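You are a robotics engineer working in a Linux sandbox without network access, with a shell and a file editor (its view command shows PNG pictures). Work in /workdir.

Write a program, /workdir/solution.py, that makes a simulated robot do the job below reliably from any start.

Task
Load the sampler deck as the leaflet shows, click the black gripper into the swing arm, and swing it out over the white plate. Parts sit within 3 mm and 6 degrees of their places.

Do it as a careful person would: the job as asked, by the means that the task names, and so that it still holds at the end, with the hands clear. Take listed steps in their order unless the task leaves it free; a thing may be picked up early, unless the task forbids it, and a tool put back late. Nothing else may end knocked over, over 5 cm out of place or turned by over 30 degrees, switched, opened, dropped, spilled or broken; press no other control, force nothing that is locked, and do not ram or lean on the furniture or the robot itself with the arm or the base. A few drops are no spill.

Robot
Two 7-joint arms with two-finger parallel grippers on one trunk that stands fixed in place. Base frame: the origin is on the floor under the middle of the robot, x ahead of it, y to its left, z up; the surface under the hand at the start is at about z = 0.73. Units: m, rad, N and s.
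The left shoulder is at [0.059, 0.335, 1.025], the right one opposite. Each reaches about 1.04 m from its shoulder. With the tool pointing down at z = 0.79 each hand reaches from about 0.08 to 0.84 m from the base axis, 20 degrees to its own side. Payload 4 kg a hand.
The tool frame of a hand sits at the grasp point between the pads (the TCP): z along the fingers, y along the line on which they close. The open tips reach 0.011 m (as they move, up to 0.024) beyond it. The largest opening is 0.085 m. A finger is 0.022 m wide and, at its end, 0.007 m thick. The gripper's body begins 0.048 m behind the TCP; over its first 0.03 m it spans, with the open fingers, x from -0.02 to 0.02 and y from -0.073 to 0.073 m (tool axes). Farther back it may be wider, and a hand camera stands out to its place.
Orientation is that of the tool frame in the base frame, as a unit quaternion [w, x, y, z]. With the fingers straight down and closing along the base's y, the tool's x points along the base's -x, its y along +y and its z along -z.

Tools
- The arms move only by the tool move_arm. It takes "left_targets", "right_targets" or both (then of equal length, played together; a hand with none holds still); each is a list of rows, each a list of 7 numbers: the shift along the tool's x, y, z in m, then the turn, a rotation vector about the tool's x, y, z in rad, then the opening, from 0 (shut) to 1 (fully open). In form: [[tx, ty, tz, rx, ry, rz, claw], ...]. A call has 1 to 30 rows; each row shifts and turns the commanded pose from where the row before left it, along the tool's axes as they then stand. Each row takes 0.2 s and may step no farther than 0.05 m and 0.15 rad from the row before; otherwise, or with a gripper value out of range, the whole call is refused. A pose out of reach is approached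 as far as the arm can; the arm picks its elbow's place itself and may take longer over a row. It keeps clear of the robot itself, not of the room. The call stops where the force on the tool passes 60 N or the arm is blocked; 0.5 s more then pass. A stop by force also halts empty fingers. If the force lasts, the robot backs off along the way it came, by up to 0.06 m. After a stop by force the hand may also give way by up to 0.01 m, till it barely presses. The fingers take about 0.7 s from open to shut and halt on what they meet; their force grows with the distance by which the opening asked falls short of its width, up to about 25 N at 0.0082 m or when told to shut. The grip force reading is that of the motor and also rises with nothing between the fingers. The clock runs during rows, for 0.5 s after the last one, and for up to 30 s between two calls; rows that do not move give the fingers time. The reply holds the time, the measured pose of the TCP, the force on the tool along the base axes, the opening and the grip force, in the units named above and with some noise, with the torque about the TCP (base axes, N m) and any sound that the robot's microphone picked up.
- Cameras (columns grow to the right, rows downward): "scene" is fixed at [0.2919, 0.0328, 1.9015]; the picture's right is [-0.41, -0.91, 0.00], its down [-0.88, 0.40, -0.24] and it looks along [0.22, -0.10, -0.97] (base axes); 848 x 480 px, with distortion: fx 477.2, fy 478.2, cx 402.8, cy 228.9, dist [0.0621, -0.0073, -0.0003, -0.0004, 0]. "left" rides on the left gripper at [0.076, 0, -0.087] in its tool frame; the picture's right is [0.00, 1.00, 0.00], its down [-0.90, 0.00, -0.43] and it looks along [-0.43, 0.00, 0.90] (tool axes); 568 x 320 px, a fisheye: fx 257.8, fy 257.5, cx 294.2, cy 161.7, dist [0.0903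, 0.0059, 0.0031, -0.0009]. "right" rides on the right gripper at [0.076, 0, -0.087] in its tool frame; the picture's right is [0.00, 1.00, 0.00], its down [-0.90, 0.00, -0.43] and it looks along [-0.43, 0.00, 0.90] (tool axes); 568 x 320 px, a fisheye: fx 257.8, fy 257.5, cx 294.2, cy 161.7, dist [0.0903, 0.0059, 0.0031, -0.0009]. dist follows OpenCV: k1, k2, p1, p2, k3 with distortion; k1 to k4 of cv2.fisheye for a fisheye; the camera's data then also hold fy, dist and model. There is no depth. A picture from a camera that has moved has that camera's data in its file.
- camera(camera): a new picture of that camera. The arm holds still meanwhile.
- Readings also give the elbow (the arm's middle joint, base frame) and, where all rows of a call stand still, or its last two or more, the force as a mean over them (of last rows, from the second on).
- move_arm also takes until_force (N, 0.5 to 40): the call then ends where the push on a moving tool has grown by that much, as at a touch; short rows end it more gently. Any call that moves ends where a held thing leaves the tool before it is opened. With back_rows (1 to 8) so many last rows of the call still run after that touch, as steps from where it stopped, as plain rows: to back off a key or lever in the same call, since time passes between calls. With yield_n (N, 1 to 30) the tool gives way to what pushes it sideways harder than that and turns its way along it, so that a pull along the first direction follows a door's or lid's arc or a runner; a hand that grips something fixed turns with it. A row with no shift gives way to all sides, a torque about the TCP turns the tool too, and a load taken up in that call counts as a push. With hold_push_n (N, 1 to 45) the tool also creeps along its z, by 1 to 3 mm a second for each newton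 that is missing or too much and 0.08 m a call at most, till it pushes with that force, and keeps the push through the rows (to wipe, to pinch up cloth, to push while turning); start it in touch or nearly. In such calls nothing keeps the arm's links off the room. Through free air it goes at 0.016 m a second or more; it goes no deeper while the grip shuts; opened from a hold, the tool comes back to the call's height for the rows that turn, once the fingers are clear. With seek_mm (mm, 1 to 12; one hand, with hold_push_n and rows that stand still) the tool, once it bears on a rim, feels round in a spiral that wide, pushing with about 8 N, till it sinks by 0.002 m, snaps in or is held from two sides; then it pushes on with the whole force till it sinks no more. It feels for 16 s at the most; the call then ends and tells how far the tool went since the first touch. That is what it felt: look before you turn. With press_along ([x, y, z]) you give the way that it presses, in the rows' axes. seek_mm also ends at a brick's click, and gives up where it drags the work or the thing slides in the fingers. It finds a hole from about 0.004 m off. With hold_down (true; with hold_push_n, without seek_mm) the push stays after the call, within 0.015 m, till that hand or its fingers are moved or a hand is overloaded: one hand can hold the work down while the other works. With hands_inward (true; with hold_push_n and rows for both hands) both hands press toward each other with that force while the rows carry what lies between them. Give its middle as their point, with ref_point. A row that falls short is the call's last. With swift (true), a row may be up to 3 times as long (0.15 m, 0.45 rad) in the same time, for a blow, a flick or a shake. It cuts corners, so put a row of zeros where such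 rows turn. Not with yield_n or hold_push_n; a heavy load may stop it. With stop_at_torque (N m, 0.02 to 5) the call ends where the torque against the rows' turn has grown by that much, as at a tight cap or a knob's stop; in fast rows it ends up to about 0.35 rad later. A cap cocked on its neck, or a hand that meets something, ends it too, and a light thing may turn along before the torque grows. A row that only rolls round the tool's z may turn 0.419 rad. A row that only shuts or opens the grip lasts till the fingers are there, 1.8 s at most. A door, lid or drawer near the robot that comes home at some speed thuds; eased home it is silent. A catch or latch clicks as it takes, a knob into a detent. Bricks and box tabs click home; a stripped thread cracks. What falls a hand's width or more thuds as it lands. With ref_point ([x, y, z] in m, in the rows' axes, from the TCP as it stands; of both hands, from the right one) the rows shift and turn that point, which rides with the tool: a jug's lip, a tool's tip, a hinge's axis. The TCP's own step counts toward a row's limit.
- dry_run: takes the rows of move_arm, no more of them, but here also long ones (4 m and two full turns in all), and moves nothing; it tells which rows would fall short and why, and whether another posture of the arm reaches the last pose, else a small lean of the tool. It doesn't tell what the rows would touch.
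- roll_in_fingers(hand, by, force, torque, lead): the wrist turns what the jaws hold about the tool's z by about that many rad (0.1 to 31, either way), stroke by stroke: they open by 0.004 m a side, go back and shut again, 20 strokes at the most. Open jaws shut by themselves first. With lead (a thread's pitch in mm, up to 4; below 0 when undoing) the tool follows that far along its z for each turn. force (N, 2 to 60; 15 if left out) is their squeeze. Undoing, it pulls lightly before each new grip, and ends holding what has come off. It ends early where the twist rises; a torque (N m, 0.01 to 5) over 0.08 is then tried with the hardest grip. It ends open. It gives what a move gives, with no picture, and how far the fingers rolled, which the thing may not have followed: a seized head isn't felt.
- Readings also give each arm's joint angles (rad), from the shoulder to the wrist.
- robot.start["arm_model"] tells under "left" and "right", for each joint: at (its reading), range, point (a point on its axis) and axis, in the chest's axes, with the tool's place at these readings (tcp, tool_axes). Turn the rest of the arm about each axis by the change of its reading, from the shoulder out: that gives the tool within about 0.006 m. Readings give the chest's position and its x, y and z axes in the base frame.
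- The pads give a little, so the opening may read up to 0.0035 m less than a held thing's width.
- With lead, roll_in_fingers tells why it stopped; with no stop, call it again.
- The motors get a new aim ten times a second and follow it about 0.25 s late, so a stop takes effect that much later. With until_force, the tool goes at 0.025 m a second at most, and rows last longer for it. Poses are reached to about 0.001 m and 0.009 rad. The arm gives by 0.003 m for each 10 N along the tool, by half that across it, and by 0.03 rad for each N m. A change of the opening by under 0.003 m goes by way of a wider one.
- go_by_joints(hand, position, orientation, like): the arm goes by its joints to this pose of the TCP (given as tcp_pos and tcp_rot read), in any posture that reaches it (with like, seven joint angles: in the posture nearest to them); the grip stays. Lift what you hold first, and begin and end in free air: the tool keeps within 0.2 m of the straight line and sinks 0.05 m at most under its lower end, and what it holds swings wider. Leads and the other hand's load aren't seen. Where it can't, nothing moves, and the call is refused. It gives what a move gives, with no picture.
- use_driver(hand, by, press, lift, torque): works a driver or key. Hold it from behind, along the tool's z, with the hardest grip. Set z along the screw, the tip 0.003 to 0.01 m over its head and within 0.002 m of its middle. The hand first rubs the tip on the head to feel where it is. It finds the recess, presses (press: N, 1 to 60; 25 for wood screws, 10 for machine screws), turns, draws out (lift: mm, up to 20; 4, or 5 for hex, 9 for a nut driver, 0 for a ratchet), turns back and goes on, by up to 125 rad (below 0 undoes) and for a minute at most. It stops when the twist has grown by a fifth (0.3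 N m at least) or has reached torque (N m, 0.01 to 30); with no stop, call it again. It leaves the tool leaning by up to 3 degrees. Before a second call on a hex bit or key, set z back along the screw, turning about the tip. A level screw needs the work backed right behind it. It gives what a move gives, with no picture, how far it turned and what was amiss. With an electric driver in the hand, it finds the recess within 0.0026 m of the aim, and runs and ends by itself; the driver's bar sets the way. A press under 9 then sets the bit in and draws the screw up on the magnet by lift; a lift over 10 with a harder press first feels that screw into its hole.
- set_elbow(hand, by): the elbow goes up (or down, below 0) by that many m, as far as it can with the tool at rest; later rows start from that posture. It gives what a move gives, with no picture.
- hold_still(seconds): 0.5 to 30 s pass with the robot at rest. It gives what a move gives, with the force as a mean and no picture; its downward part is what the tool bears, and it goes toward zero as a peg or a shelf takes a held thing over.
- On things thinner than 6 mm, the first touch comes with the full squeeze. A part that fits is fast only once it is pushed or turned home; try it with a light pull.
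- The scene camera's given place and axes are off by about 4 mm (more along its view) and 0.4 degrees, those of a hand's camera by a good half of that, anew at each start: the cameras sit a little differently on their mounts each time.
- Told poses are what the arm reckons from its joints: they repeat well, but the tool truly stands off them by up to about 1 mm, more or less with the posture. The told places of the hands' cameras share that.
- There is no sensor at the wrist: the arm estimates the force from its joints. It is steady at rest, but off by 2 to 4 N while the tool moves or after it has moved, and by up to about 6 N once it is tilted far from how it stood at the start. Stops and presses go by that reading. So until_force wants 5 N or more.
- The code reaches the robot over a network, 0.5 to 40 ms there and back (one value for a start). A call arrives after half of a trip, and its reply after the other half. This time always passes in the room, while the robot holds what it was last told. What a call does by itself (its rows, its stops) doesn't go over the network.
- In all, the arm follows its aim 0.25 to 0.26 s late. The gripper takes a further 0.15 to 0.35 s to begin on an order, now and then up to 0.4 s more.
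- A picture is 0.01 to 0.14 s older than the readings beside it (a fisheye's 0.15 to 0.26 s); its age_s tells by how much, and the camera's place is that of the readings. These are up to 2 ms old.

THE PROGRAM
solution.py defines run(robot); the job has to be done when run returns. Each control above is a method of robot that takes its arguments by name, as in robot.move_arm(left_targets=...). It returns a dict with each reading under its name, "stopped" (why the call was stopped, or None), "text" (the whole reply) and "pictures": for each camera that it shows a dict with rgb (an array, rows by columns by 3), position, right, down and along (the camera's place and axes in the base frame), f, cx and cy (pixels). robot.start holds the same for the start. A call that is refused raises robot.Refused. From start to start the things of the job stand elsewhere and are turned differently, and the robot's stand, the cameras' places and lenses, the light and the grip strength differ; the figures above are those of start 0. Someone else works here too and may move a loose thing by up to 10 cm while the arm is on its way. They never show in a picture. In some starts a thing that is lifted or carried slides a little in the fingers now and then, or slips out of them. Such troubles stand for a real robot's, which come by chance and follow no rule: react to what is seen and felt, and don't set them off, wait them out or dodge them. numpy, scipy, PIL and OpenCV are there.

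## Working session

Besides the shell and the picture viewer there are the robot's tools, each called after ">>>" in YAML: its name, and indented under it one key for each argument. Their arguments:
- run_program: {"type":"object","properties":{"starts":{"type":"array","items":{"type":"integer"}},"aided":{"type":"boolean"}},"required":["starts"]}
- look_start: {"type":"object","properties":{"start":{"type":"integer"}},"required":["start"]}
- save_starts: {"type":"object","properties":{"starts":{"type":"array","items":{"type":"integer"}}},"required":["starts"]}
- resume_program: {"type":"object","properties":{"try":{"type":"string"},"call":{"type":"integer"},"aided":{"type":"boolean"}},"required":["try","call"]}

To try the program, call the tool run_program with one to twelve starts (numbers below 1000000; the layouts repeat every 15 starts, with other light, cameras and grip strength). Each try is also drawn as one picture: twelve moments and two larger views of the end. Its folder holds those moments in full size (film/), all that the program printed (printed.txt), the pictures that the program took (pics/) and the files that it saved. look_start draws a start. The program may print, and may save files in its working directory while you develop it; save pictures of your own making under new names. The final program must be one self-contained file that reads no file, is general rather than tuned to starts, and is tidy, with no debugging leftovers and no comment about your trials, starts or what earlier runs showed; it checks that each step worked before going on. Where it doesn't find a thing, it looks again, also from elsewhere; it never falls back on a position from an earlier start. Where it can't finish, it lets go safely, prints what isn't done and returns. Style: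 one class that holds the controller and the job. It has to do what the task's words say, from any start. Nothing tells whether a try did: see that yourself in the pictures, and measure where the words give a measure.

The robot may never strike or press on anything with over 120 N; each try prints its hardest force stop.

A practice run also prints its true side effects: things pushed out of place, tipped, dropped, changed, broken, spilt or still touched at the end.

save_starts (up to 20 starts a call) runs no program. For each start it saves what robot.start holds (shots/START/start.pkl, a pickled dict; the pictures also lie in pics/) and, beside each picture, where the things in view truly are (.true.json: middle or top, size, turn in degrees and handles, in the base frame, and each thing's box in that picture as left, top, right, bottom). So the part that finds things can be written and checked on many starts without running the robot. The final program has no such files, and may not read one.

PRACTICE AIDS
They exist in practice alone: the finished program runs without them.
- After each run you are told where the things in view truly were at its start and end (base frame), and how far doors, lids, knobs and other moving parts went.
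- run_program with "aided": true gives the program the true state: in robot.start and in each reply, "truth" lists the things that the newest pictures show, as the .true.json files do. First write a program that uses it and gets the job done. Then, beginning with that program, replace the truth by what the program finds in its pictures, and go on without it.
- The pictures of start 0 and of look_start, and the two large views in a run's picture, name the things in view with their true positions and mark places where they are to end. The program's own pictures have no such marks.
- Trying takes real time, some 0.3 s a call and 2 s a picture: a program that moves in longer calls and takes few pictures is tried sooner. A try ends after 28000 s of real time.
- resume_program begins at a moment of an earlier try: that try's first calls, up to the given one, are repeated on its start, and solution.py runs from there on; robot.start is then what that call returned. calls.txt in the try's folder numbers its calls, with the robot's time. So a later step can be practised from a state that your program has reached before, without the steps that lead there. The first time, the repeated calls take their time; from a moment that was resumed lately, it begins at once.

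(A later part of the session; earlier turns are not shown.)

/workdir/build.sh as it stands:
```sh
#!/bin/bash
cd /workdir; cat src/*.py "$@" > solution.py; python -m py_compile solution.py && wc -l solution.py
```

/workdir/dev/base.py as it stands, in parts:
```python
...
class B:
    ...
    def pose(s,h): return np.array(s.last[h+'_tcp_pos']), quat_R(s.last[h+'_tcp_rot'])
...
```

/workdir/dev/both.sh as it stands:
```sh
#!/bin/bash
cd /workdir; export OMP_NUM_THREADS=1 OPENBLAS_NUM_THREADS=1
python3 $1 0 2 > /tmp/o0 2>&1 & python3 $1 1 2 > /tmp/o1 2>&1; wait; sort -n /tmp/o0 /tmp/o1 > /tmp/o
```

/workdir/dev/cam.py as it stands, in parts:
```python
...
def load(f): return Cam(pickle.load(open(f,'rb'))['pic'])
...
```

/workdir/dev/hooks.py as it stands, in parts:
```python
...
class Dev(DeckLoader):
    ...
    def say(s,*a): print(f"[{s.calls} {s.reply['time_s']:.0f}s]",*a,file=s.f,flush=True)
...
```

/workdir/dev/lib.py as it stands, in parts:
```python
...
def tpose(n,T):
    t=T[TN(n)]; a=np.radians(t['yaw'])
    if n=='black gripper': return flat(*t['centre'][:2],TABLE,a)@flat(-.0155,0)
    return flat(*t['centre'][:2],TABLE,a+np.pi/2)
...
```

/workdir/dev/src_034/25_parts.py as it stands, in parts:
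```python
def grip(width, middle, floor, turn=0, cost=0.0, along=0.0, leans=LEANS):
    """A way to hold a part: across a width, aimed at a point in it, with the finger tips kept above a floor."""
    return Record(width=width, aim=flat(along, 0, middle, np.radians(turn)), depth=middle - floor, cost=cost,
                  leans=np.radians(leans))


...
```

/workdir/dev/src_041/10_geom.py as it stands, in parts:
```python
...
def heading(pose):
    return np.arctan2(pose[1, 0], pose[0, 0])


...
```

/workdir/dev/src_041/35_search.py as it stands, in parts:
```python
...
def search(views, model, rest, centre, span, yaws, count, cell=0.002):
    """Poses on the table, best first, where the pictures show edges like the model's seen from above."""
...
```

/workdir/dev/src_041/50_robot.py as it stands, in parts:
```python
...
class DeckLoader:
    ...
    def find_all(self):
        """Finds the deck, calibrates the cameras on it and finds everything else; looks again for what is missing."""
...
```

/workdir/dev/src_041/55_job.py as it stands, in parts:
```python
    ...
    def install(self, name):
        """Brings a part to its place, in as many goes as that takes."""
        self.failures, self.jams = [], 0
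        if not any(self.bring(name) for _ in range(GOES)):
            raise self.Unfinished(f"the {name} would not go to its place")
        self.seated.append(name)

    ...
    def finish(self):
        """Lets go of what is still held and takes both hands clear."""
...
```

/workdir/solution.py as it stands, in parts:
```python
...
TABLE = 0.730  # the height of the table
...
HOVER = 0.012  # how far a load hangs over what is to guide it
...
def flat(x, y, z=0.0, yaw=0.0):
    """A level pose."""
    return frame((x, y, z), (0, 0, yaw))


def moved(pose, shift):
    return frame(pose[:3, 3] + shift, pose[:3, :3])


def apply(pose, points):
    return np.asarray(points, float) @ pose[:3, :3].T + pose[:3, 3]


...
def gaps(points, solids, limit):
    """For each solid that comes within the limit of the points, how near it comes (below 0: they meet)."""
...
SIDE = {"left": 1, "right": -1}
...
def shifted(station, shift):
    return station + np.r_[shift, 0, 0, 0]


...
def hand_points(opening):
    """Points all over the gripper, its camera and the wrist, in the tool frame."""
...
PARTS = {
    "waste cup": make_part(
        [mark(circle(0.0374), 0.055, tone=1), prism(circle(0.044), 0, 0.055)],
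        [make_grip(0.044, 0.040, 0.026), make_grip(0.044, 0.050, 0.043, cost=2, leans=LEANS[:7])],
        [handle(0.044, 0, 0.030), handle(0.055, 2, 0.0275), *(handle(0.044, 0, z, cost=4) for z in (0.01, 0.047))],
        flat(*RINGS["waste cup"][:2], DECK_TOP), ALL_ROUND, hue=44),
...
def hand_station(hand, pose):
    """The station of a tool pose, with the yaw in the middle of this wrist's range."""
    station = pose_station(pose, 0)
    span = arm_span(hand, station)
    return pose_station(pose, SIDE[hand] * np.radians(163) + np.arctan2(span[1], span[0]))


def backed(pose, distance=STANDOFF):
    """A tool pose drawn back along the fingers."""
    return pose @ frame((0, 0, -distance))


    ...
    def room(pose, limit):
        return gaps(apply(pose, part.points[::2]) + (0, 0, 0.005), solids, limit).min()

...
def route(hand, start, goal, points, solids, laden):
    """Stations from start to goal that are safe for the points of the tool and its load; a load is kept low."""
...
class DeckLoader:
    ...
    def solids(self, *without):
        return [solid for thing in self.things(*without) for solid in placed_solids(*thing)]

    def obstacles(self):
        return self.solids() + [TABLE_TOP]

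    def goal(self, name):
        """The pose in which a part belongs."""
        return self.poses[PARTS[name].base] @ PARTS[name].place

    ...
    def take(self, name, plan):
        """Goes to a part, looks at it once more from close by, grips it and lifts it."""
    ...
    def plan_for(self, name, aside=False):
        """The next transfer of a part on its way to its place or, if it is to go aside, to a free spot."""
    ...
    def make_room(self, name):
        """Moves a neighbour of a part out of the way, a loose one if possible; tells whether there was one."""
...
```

View /workdir/v/a.png

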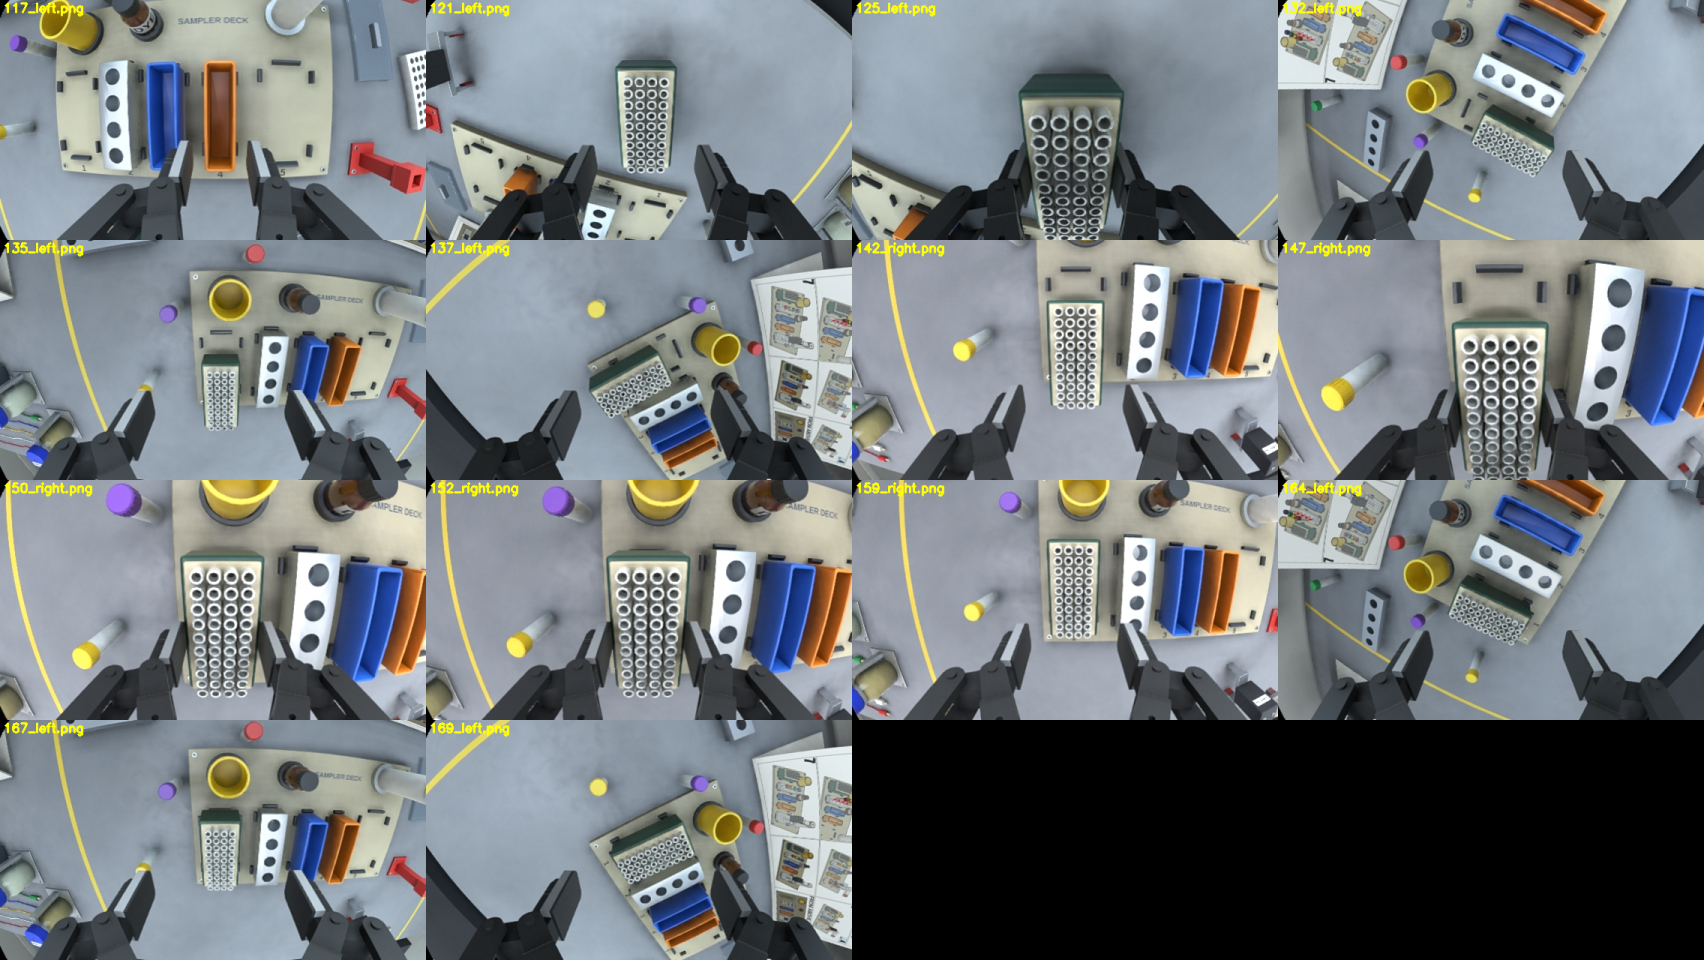

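```bash
cd /workdir && cat runs/0{29,32,35,36,39,41}_start*/printed.txt | grep Setback | sed 's/Setback with the [a-z ]*: //; s/stopped in row [0-9]* ([a-z ]*)://' | sort | uniq -c | sort -rn; ls -d runs/0{29,32,35,36,39,41}_start* | wc -l; grep -l "not seen in the fingers" runs/0[234]*/printed.txt | xargs grep "not seen in the fingers" | cut -c1-100; sed -n 1,200p dev/mkcarry.py | head -40; ls dev/*.pkl
```

```text
     11 it can't be gripped.
      7  the held thing left the tool; the commanded pose is now the measured one.
      6 it is not where it was.
      4 it jams.
      3 the grip has the wrong width.
      3 the fingers met something.
      2 the hand did not get through.
      2 it slipped out of the fingers.
      1 it is not seen on its place.
      1 it is not seen in the fingers.
59
Setback with the waste cup: it is not seen in the fingers.
exec(open('/workdir/dev/lib.py').read())
out=[]
for d in sorted(glob.glob('/workdir/runs/029_*'))+sorted(glob.glob('/workdir/runs/026_start5[0-5]')):
    seen=set()
    for f in sorted(glob.glob(d+'/v*.pkl')):
        s=pickle.load(open(f,'rb'))
        if not s['extra'] or s['extra'][0] in seen: continue
        name,grip,hold=s['extra']; seen.add(name); poses=s['poses']; hand=s['view']['hand']; part=PARTS[name]
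        if name not in poses: continue
        things=[(m,poses['deck']@p) for m,p in FIXTURES]+[(MODELS[n],p) for n,p in poses.items() if n!=name]
        solids=[x for t in things for x in placed_solids(*t)]+[TABLE_TOP]
        goal=poses[part.base]@part.place
        leave=best_end(part,[goal],hold,grip['width'],solids,[hand]).get(hand)
        if not leave: continue
        tool=s['view']['tool']@frame((0,0,STANDOFF))
        out.append(dict(run=d[-11:],name=name,hand=hand,hold=hold,width=grip['width'],poses=poses,start=hand_station(hand,moved(tool,(0,0,0.019))),hover=hand_station(hand,moved(goal@leave.turn@hold,(0,0,part.depth+HOVER)))))
pickle.dump(out,open('/workdir/dev/carries.pkl','wb')); print(len(out))
dev/astray.pkl
dev/astray_old.pkl
dev/carries.pkl
dev/case122.pkl
dev/drops.pkl
dev/mounts.pkl
```

```bash
cd /workdir && for r in 029_start65 026_start50 034_start65; do grep -m1 -A7 "===== waste cup" runs/$r/log.txt | cut -c1-150; done; echo; echo "big changes of the hold in logged runs without my own drops:"; cat runs/0{26,29,32,36}_start*/log.txt | python3 -c "
import sys,re
name=''
for l in sys.stdin:
    m=re.search(r'===== (.*?) (left|right) .*lean (\S+)',l)
    if m: name=m[1]+' lean '+m[3]
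    m=re.search(r'held +v\d+ \[(.*?)\] \[(.*?)\]',l)
    if m:
        d=[float(x) for x in m[1].split(',')]; r=[float(x) for x in m[2].split(',')]
        if max(map(abs,d))>2.5 or max(map(abs,r))>2: print(name,d,r,l[l.find('agr'):].strip())
" | head -40
```

```text
[26 38s] ===== waste cup right w 0.044 turn 0 final lean 30 cost 1.5 [60.0, 60.0]
[29 67s] take  v17 [2.6, -1.3, 0.0] [0.0, 0.0, 0.0] agr 0.95 m 0.94 n48 TRUE-est [-1, 1, 0] tilt 0
[32 74s] grip F[0.3, 2.4, 0.6] op0.0429 g29.4
[33 74s] held  v18 [0.7, 1.2, 0.3] [0.0, 0.2, 0.0] agr 0.80 m 0.80 n31 TRUE-est [1, -2, 0] tilt 0
[36 84s] held  v19 [-0.1, 0.5, 0.2] [0.0, 0.0, 0.0] agr 0.72 m 0.72 n32 TRUE-est [1, -1, 0] tilt 0
[36 84s] align [-0.5, -0.8, -1.0, 0.0, 0.5, -1.9] reg [-0.0, 0.9, 1.2] [0.1, 0.1, 0.0]
[38 87s] seat [0.4, 0.3, 0.9, 0.7, 1.5, 3.1] F[-0.2, 3.4, 2.9] op0.0429 g29.4
[41 92s] inspect waste cup v20 [-0.1, -0.6, 0.9] [-0.1, 0.1, -0.0] agr 0.95 m 0.94 n78 TRUE-est [1, 2, 0] tilt 0
[25 31s] ===== waste cup right w 0.044 turn 0 final lean 30 cost 1.5 [60.0, 60.0]
[28 62s] take  v17 [0.5, 4.3, 0.0] [0.0, 0.0, 0.0] agr 0.04 m 0.01 n78 TRUE-est [2, -87, 1] tilt 0
[28 62s] note waste cup SETBACK things are not where they were
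[36 76s] astray waste cup m 0.83 [676.4, -154.9, 730.0] up 1.00 TRUE-est [0, 0, 1] tilt 0
[36 76s] ===== waste cup left w 0.044 turn 0 final lean 20 cost 1.1 [60.0, 60.0]
[39 86s] take  v21 [0.3, 0.7, 0.0] [0.0, 0.0, 0.0] agr 0.90 m 0.89 n48 TRUE-est [-1, -1, 1] tilt 0
[42 92s] grip F[0.6, -0.6, -0.6] op0.0429 g29.8
[43 92s] held  v22 [-0.7, 1.1, 0.3] [0.0, -0.1, 0.0] agr 0.80 m 0.79 n57 TRUE-est [0, 0, -1] tilt 0
[26 38s] ===== waste cup right w 0.044 turn 0 final lean 30 cost 1.5 [60.0, 60.0]
[29 67s] take  v17 [2.6, -1.3, 0.0] [0.0, 0.0, 0.0] agr 0.95 m 0.94 n48 TRUE-est [-1, 2, 0] tilt 0
[32 73s] grip F[-0.5, 2.7, -0.1] op0.0429 g29.1
[33 73s] held  v18 [-0.0, 0.9, 2.1] [0.0, -0.1, 0.0] agr 0.85 m 0.84 n31 TRUE-est [1, -1, 0] tilt 0
[35 84s] DROP waste cup 14 16 [612.4, 232.7, 799.2]
[37 88s] note waste cup SETBACK the way was barred
[46 107s] astray waste cup m 0.70 [551.2, 212.0, 763.9] up 0.01 TRUE-est [1, 2, 0] tilt 90
[46 107s] ===== waste cup left w 0.044 turn 90 RELAY lean -51 cost 2.6 [60.0, 60.0]

big changes of the hold in logged runs without my own drops:
blue trough lean 20 [-1.2, -0.1, 3.8] [-0.0, -0.0, 0.1] agr 0.72 m 0.70 n104 TRUE-est [0, -1, 2] tilt 2
orange trough lean -0 [-0.1, 0.3, 4.0] [0.0, 0.0, 0.0] agr 0.79 m 0.76 n108 TRUE-est [0, 1, 2] tilt 1
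plate cover lean 10 [-1.3, 0.1, 6.2] [-0.0, -0.0, -0.0] agr 0.67 m 0.64 n97 TRUE-est [-1, 0, 1] tilt 1
tube block lean -0 [0.2, -0.2, 8.8] [-0.0, -0.0, -0.0] agr 0.68 m 0.68 n142 TRUE-est [-1, -1, 0] tilt 0
plate cover lean 10 [1.2, 0.1, 0.2] [-0.0, -2.5, 0.0] agr 0.66 m 0.64 n100 TRUE-est [0, 0, 0] tilt 1
tip rack lean -0 [-0.0, -0.3, 9.0] [0.0, -0.0, 0.1] agr 0.63 m 0.63 n381 TRUE-est [0, -1, 0] tilt 0
waste cup lean 30 [-3.5, -0.2, 6.8] [-0.0, -0.0, -0.0] agr 0.50 m 0.50 n33 TRUE-est [0, 1, 0] tilt 2
blue trough lean -0 [-0.1, 0.0, 4.8] [-0.0, 0.0, 0.1] agr 0.82 m 0.79 n107 TRUE-est [-1, -1, 0] tilt 1
tip rack lean -0 [0.3, 0.4, 5.5] [0.0, 0.1, 0.0] agr 0.61 m 0.61 n372 TRUE-est [0, -1, -1] tilt 0
assay plate lean 10 [-1.1, 0.4, 7.4] [-0.0, -0.0, -0.1] agr 0.63 m 0.63 n345 TRUE-est [1, -1, 0] tilt 0
waste cup lean 20 [-9.2, 0.1, 25.0] [-0.0, -0.0, -0.0] agr 0.46 m 0.45 n75 TRUE-est [6, 1, -23] tilt 4
red tube lean -0 [-0.1, 0.2, 4.6] [-0.0, -0.0, -0.0] agr 0.69 m 0.68 n47 TRUE-est [-1, 0, 0] tilt 0
tube block lean -0 [0.1, -0.0, 2.7] [-0.0, -0.0, 0.0] agr 0.54 m 0.54 n138 TRUE-est [3, -1, -1] tilt 0
tube block lean -0 [0.2, -0.1, 4.2] [-0.0, -0.0, 0.0] agr 0.71 m 0.71 n140 TRUE-est [2, -1, 1] tilt 0
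purple tube lean 38 [-10.5, -0.1, 13.4] [0.0, -0.0, 0.0] agr 0.89 m 0.46 n13 TRUE-est [11, -2, -12] tilt 1
black gripper lean -10 [0.5, 0.1, 2.8] [0.1, 0.1, -0.0] agr 0.60 m 0.60 n151 TRUE-est [0, 1, -1] tilt 2
purple tube lean 20 [-1.3, -0.1, 3.8] [0.1, -0.0, 0.0] agr 0.59 m 0.58 n49 TRUE-est [0, 0, -2] tilt 0
waste cup lean 20 [-2.8, -0.1, 6.9] [0.0, 0.0, 0.0] agr 0.80 m 0.79 n67 TRUE-est [1, 0, 2] tilt 1
purple tube lean -0 [0.1, 0.2, 4.1] [-0.0, 0.0, 0.0] agr 0.43 m 0.42 n46 TRUE-est [1, 0, -2] tilt 0
black gripper lean 68 [-3.8, 0.3, 1.5] [0.1, -0.0, 0.1] agr 0.56 m 0.56 n142 TRUE-est [1, -1, 1] tilt 2
orange trough lean 10 [-1.7, 0.1, 11.5] [0.0, 0.1, -0.1] agr 0.68 m 0.66 n120 TRUE-est [-2, -1, 0] tilt 2
purple tube lean 30 [-2.7, -0.0, 4.3] [-0.0, -0.0, -0.0] agr 0.54 m 0.51 n24 TRUE-est [2, 0, -4] tilt 0
assay plate lean -0 [-0.3, 0.3, 5.5] [-0.0, -0.0, 0.1] agr 0.56 m 0.56 n346 TRUE-est [1, -1, 0] tilt 1
plate cover lean 10 [-0.6, 0.2, 3.9] [-0.0, 0.0, 0.1] agr 0.76 m 0.64 n64 TRUE-est [1, -1, -1] tilt 0
plate cover lean 10 [1.3, 0.2, -0.5] [-0.0, -4.9, 0.0] agr 0.69 m 0.66 n64 TRUE-est [2, -1, -2] tilt 5
plate cover lean 10 [-1.8, 0.0, 10.8] [0.0, 0.0, -0.1] agr 0.60 m 0.38 n67 TRUE-est [2, -1, -5] tilt 1
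black gripper lean -10 [0.6, -0.0, 4.4] [-0.0, -0.0, 0.0] agr 0.69 m 0.69 n150 TRUE-est [0, -1, 0] tilt 0
blue trough lean -0 [-0.0, 0.1, 6.0] [-0.0, 0.0, 0.2] agr 0.79 m 0.76 n108 TRUE-est [0, -1, 0] tilt 0
plate cover lean -0 [0.0, 0.1, 4.0] [-0.0, -0.0, -0.1] agr 0.52 m 0.49 n95 TRUE-est [-1, -1, 0] tilt 0
black gripper lean -0 [0.3, -0.3, 3.3] [0.1, 0.1, -0.1] agr 0.55 m 0.55 n134 TRUE-est [0, -1, 0] tilt 2
black gripper lean -0 [1.3, 0.0, 0.1] [0.1, -4.4, -0.0] agr 0.76 m 0.76 n130 TRUE-est [0, 0, 1] tilt 4
tube block lean -0 [-0.2, 0.2, 4.7] [0.0, 0.0, 0.0] agr 0.69 m 0.69 n141 TRUE-est [1, 0, -1] tilt 0
plate cover lean 10 [2.2, -0.1, -0.4] [0.0, -5.0, -0.0] agr 0.80 m 0.76 n69 TRUE-est [1, 0, 0] tilt 4
plate cover lean 10 [-0.9, 0.3, 4.0] [-0.0, 0.0, -0.0] agr 0.65 m 0.62 n74 TRUE-est [1, -1, -1] tilt 1
```

```bash
cd /workdir && cat > dev/cup.py <<'E'

class Cup(Dev):
    def move(s,paths,still=0,step=0.047,**kw):
        if s.load and len(paths[s.load.hand])>2: s.say('PATH\n',np.round(np.array([s.station[s.load.hand],*paths[s.load.hand]]),3))
        return super().move(paths,still,step,**kw)
def run(robot):
    d=Cup(robot)
    try:
        d.find_all(); d.say({k:np.round([*v[:2,3],np.degrees(heading(v))],3).tolist() for k,v in d.poses.items()}); d.install('waste cup'); d.finish()
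    except Exception: print(traceback.format_exc()[-400:]); d.say(traceback.format_exc()[-900:])
E
./build.sh dev/hooks.py dev/cup.py
```

```text
1943 solution.py
```

>>> run_program:
  starts: [125]
  aided: true

```text
start 125: the program ran to its end; ended at 95 s after 42 calls; force stops 0; side effects: none; picture: runs/042_start125/film.png
truly, at the start (base frame, m): tip rack middle [0.329, 0.205, 0.757], turned -30.0 degrees; tube block middle [0.557, 0.386, 0.745], turned 80.0 degrees; blue trough middle [0.646, 0.537, 0.751], turned -68.0 degrees; orange trough middle [0.669, 0.384, 0.751], turned -32.0 degrees; assay plate middle [0.85, -0.166, 0.739], turned 113.0 degrees; plate cover middle [0.55, -0.148, 0.741], turned -70.0 degrees; dye vial middle [0.799, -0.273, 0.761], turned 116.0 degrees; waste cup middle [0.674, -0.073, 0.757], turned -152.0 degrees; red cryo tube middle [0.796, 0.443, 0.762], turned 164.0 degrees; yellow cryo tube middle [0.714, 0.248, 0.762], turned -15.0 degrees; green cryo tube middle [0.722, 0.082, 0.762], turned 169.0 degrees; purple cryo tube middle [0.791, 0.574, 0.762], turned -152.0 degrees; plate gripper middle [0.346, 0.085, 0.782], turned 137.0 degrees; swing arm middle [0.655, 0.0, 0.849], turned to 0.0 degrees (shut 0.0, open 90.0); roller middle [0.495, -0.301, 0.742], turned -90.0 degrees; roller middle [0.495, -0.343, 0.742], turned -90.0 degrees
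truly, at the end (base frame, m): tip rack middle [0.329, 0.205, 0.757], turned -30.0 degrees; tube block middle [0.557, 0.386, 0.745], turned 80.0 degrees; blue trough middle [0.646, 0.537, 0.751], turned -68.0 degrees; orange trough middle [0.669, 0.384, 0.751], turned -32.0 degrees; assay plate middle [0.85, -0.166, 0.739], turned 113.0 degrees; plate cover middle [0.55, -0.148, 0.741], turned -70.0 degrees; dye vial middle [0.799, -0.273, 0.761], turned 116.0 degrees; waste cup middle [0.647, 0.265, 0.77], turned 148.0 degrees; red cryo tube middle [0.796, 0.443, 0.762], turned 164.0 degrees; yellow cryo tube middle [0.714, 0.248, 0.762], turned -15.0 degrees; green cryo tube middle [0.722, 0.082, 0.762], turned 169.0 degrees; purple cryo tube middle [0.791, 0.574, 0.762], turned -152.0 degrees; plate gripper middle [0.346, 0.085, 0.782], turned 137.0 degrees; rotor disc middle [0.525, -0.66, 0.739], turned -90.0 degrees; blue fitting middle [0.361, 0.718, 0.736], turned 0.0 degrees; green fitting middle [0.398, 0.73, 0.736], turned 0.0 degrees
truly, parts that move: swing arm turns from 0 (shut) to 90 (open) degrees: 0 at the start, 0 to 0 on the way, 0 at the end
```

```bash
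cd /workdir && cp dev/final_041.py solution.py; grep -v " found " runs/042_start125/log.txt | cut -c1-700
```

```text
[26 33s] {'deck': [0.574, 0.141, -0.103], 'leaflet': [0.762, 0.119, -3.733], 'swing arm': [0.654, 0.025, -90.103], 'waste cup': [0.672, -0.072, 0.0], 'blue trough': [0.645, 0.538, 22.175], 'orange trough': [0.669, 0.384, 58.05], 'tip rack': [0.329, 0.206, 59.739], 'assay plate': [0.847, -0.166, 22.896], 'black gripper': [0.356, 0.075, 137.307], 'tube block': [0.557, 0.385, 170.092], 'purple tube': [0.791, 0.575, 0.0], 'green tube': [0.721, 0.082, 0.0], 'yellow tube': [0.714, 0.248, 0.0], 'red tube': [0.796, 0.443, 0.0], 'dye vial': [0.797, -0.272, 0.0], 'plate cover': [0.548, -0.147, 20.296]}
[26 33s] ===== waste cup right w 0.044 turn 0 final lean 30 cost 1.5 [60.0, 60.0]
[29 63s] take  v17 [1.6, -0.8, 0.0] [0.0, 0.0, 0.0] agr 0.87 m 0.86 n48 TRUE-est [0, 0, 0] tilt 0
[32 69s] grip F[2.1, -0.1, -1.9] op0.0429 g41.0
[33 69s] held  v18 [-0.1, 0.1, -0.6] [0.0, 0.0, 0.0] agr 0.69 m 0.63 n33 TRUE-est [0, 1, 0] tilt 0
[34 70s] PATH
 [[ 0.675 -0.079  0.8   -1.311 -0.138  0.501]
 [ 0.618 -0.135  0.808 -1.311 -0.138  0.501]
 [ 0.618 -0.135  0.85  -1.311 -0.138  0.501]
 [ 0.441  0.074  0.85  -1.834  0.116  0.435]
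 [ 0.642  0.261  0.85  -2.358  0.371  0.369]
 [ 0.642  0.261  0.812 -2.358  0.371  0.369]]
[36 81s] held  v19 [-0.2, 0.1, 0.0] [0.0, 0.0, 0.0] agr 0.69 m 0.68 n32 TRUE-est [2, 1, 0] tilt 0
[36 81s] align [-1.7, -0.3, -0.8, -3.7, -1.6, -7.5] reg [1.9, 0.8, 1.0] [0.1, -0.1, -0.1]
[38 84s] seat [0.7, 0.3, 0.3, 2.1, -7.0, 1.1] F[1.0, -0.6, 1.7] op0.0429 g40.1
[41 89s] inspect waste cup v20 [0.3, -0.1, 0.9] [0.0, 0.1, 0.0] agr 0.92 m 0.91 n48 TRUE-est [0, 0, 0] tilt 0
```

```bash
cd /workdir && cat dev/mkdrops.py | head -30; cat > dev/t46.py <<'E'
exec(open('/workdir/dev/lib.py').read())
# planner on mixed random layouts
base=[]
for s in range(15):
    d=pickle.load(open(f'/workdir/set/{s}.pkl','rb')); base.append((d['deck'],{n:tpose(n,d['truth']) for n in PARTS}))
C=pickle.load(open('/workdir/dev/drops.pkl','rb')); FIX={}
for s,n,p in C: FIX.setdefault(s,{k:p[k] for k in ('deck','leaflet','swing arm')})
def mk(poses):
    L=object.__new__(DeckLoader); L.poses=poses; L.failures=[]; L.seated=[]; return L
def gap(L,n,pose): return gaps(apply(pose,PARTS[n].points)+(0,0,.001),L.solids(n),0.1).min()
reach=lambda p:min(np.hypot(p[0,3]-0.059,p[1,3]-y) for y in (.335,-.335))
G={n:[] for n in PARTS}; RM=0
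for s in range(15):
    L=mk({**FIX[s],**base[s][1]})
    for n in PARTS: G[n].append(gap(L,n,L.poses[n])); RM=max(RM,reach(L.poses[n]))
if sys.argv[1]=='0': print('#',{n:np.round(sorted(G[n])[:2],3).tolist() for n in G},RM,flush=True)
for seed in range(int(sys.argv[1]),int(os.environ.get('N',80)),int(sys.argv[2])):
    rng=np.random.default_rng(seed); s=seed%15; L=mk(dict(FIX[s])); t0=time.time()
    for n in sorted(PARTS,key=lambda n:rng.random()):
        while True:
            k=rng.integers(15); xy=(base[k][1][n]-base[k][0]+FIX[s]['deck'])[:2,3]+rng.normal(0,.035,2); pose=flat(*xy,TABLE,rng.uniform(0,6.283)*(not PARTS[n].round))
            if gap(L,n,pose)>0.018 and reach(pose)<RM and xy[0]>0.29: L.poses[n]=pose; break
    out=[]
    for n in PARTS:
        P=PARTS[n]; moves=0
        for step in range(5):
            plan=L.plan_for(n)
            if not plan.hand:
                other=[]; L.carry_out=lambda o,p:(other.append(o),L.poses.__setitem__(o,p.leave.pose))
                if L.make_room(n): out.append(f'{n}:room({other[0]})'); continue
                out.append(f'{n}:NOPLAN{np.round(apply(inverse(L.poses["deck"])@L.poses[n],P.middle)[:2],3).tolist()}'); break
            start=L.poses[n]; h=plan.hand
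            park=np.array([0.41, 0.56 * SIDE[h], 1.0, np.pi * SIDE[h], 0, 0])
            a=hand_station(h,backed(start@plan.take.turn@plan.hold))
            if route(h,park,a,hand_points(round(plan.take.opening,3))[::2],L.obstacles(),False) is None: out.append(n+':NOROUTE1')
            del L.poses[n]
            b=shifted(hand_station(h,start@plan.take.turn@plan.hold),(0,0,HOVER+0.007))
            c=hand_station(h,moved(plan.leave.pose@plan.leave.turn@plan.hold,(0,0,P.depth+HOVER)))
            pts=np.r_[hand_points(round(plan.grip.width,3))[::2],apply(inverse(plan.hold),np.r_[P.points,P.points-(0,0,.008)])]
            if route(h,b,c,pts,L.obstacles(),True) is None: out.append(n+':NOROUTE2')
            L.poses[n]=plan.leave.pose
            if plan.cost>12: out.append(f'{n}:c{plan.cost:.0f}')
            if plan.final: break
        else: out.append(n+':LOOP')
        L.poses[n]=L.goal(n); L.seated.append(n)
    print(seed,s,out,'%.0fs'%(time.time()-t0),flush=True)
E
(N=90 dev/both.sh dev/t46.py >/dev/null 2>&1 &) ; sleep 100; cat /tmp/o0 /tmp/o1; md5sum solution.py
```

```text
exec(open('/workdir/dev/lib.py').read())
rng=np.random.default_rng(1); cases=[]
for s in range(15):
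    d=loadset(s); L=object.__new__(DeckLoader); L.seated=[]; L.poses={'deck':d.deck}; L.find_leaflet(d.views[:16])
    L.poses['swing arm']=d.deck@flat(*PIVOT,0,-np.pi/2)
    for n in PARTS: L.poses[n]=tpose(n,d.truth)
    for n,P in PARTS.items():
        a,b=L.poses[n][:2,3],L.goal(n)[:2,3]; solids=L.solids(n); rests=[r for r in resting_ways(P) if stands(r) or way_up(P,r)]; k=0
        want=12 if n=='black gripper' else 2 if 'tube' in n and n!='tube block' else 4
        for _ in range(400):
            xy=a+(b-a)*rng.uniform(0,1)+rng.normal(size=2)*0.035
            rest=rests[rng.integers(len(rests))]
            if n in('assay plate','plate cover') or (n=='tube block' and rng.random()<.6): rest=rests[0]
            if 'tube' in n and n!='tube block': rest=rests[1]
            loc=np.abs(apply(inverse(d.deck),(*xy,0))[:2]); on=(loc<DECK_SIZE/2).all()
            pose=flat(*xy,TABLE+DECK_TOP*on,rng.uniform(0,6.28))@rest
            try: ps=fallen_poses(P,pose,solids)
            except Exception: continue
            ps=[p for p in ps if gaps(apply(p,np.r_[P.core,P.points]),solids+[TABLE_TOP],.001).min()>-0.003]
            if not ps: continue
            cases.append((s,n,dict(L.poses,**{n:ps[0]}))); k+=1
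            if k>=want: break
        L.poses[n]=L.goal(n)
pickle.dump(cases,open('/workdir/dev/drops.pkl','wb')); print(len(cases))
# {'waste cup': [0.016, 0.022], 'dye vial': [0.011, 0.019], 'tube block': [0.001, 0.017], 'blue trough': [0.013, 0.023], 'orange trough': [0.014, 0.016], 'tip rack': [0.022, 0.026], 'purple tube': [0.002, 0.009], 'green tube': [0.026, 0.027], 'yellow tube': [0.019, 0.02], 'red tube': [0.008, 0.026], 'assay plate': [0.015, 0.015], 'plate cover': [0.003, 0.012], 'black gripper': [0.002, 0.003]} 0.9225573152926597
0 0 ['orange trough:room(yellow tube)', 'orange trough:NOPLAN[0.212, 0.44]'] 56s
2 2 [] 32s
1 1 [] 32s
3 3 [] 32s
5 5 [] 33s
ec73f0afad38aadd53de4a863affc608  solution.py
```

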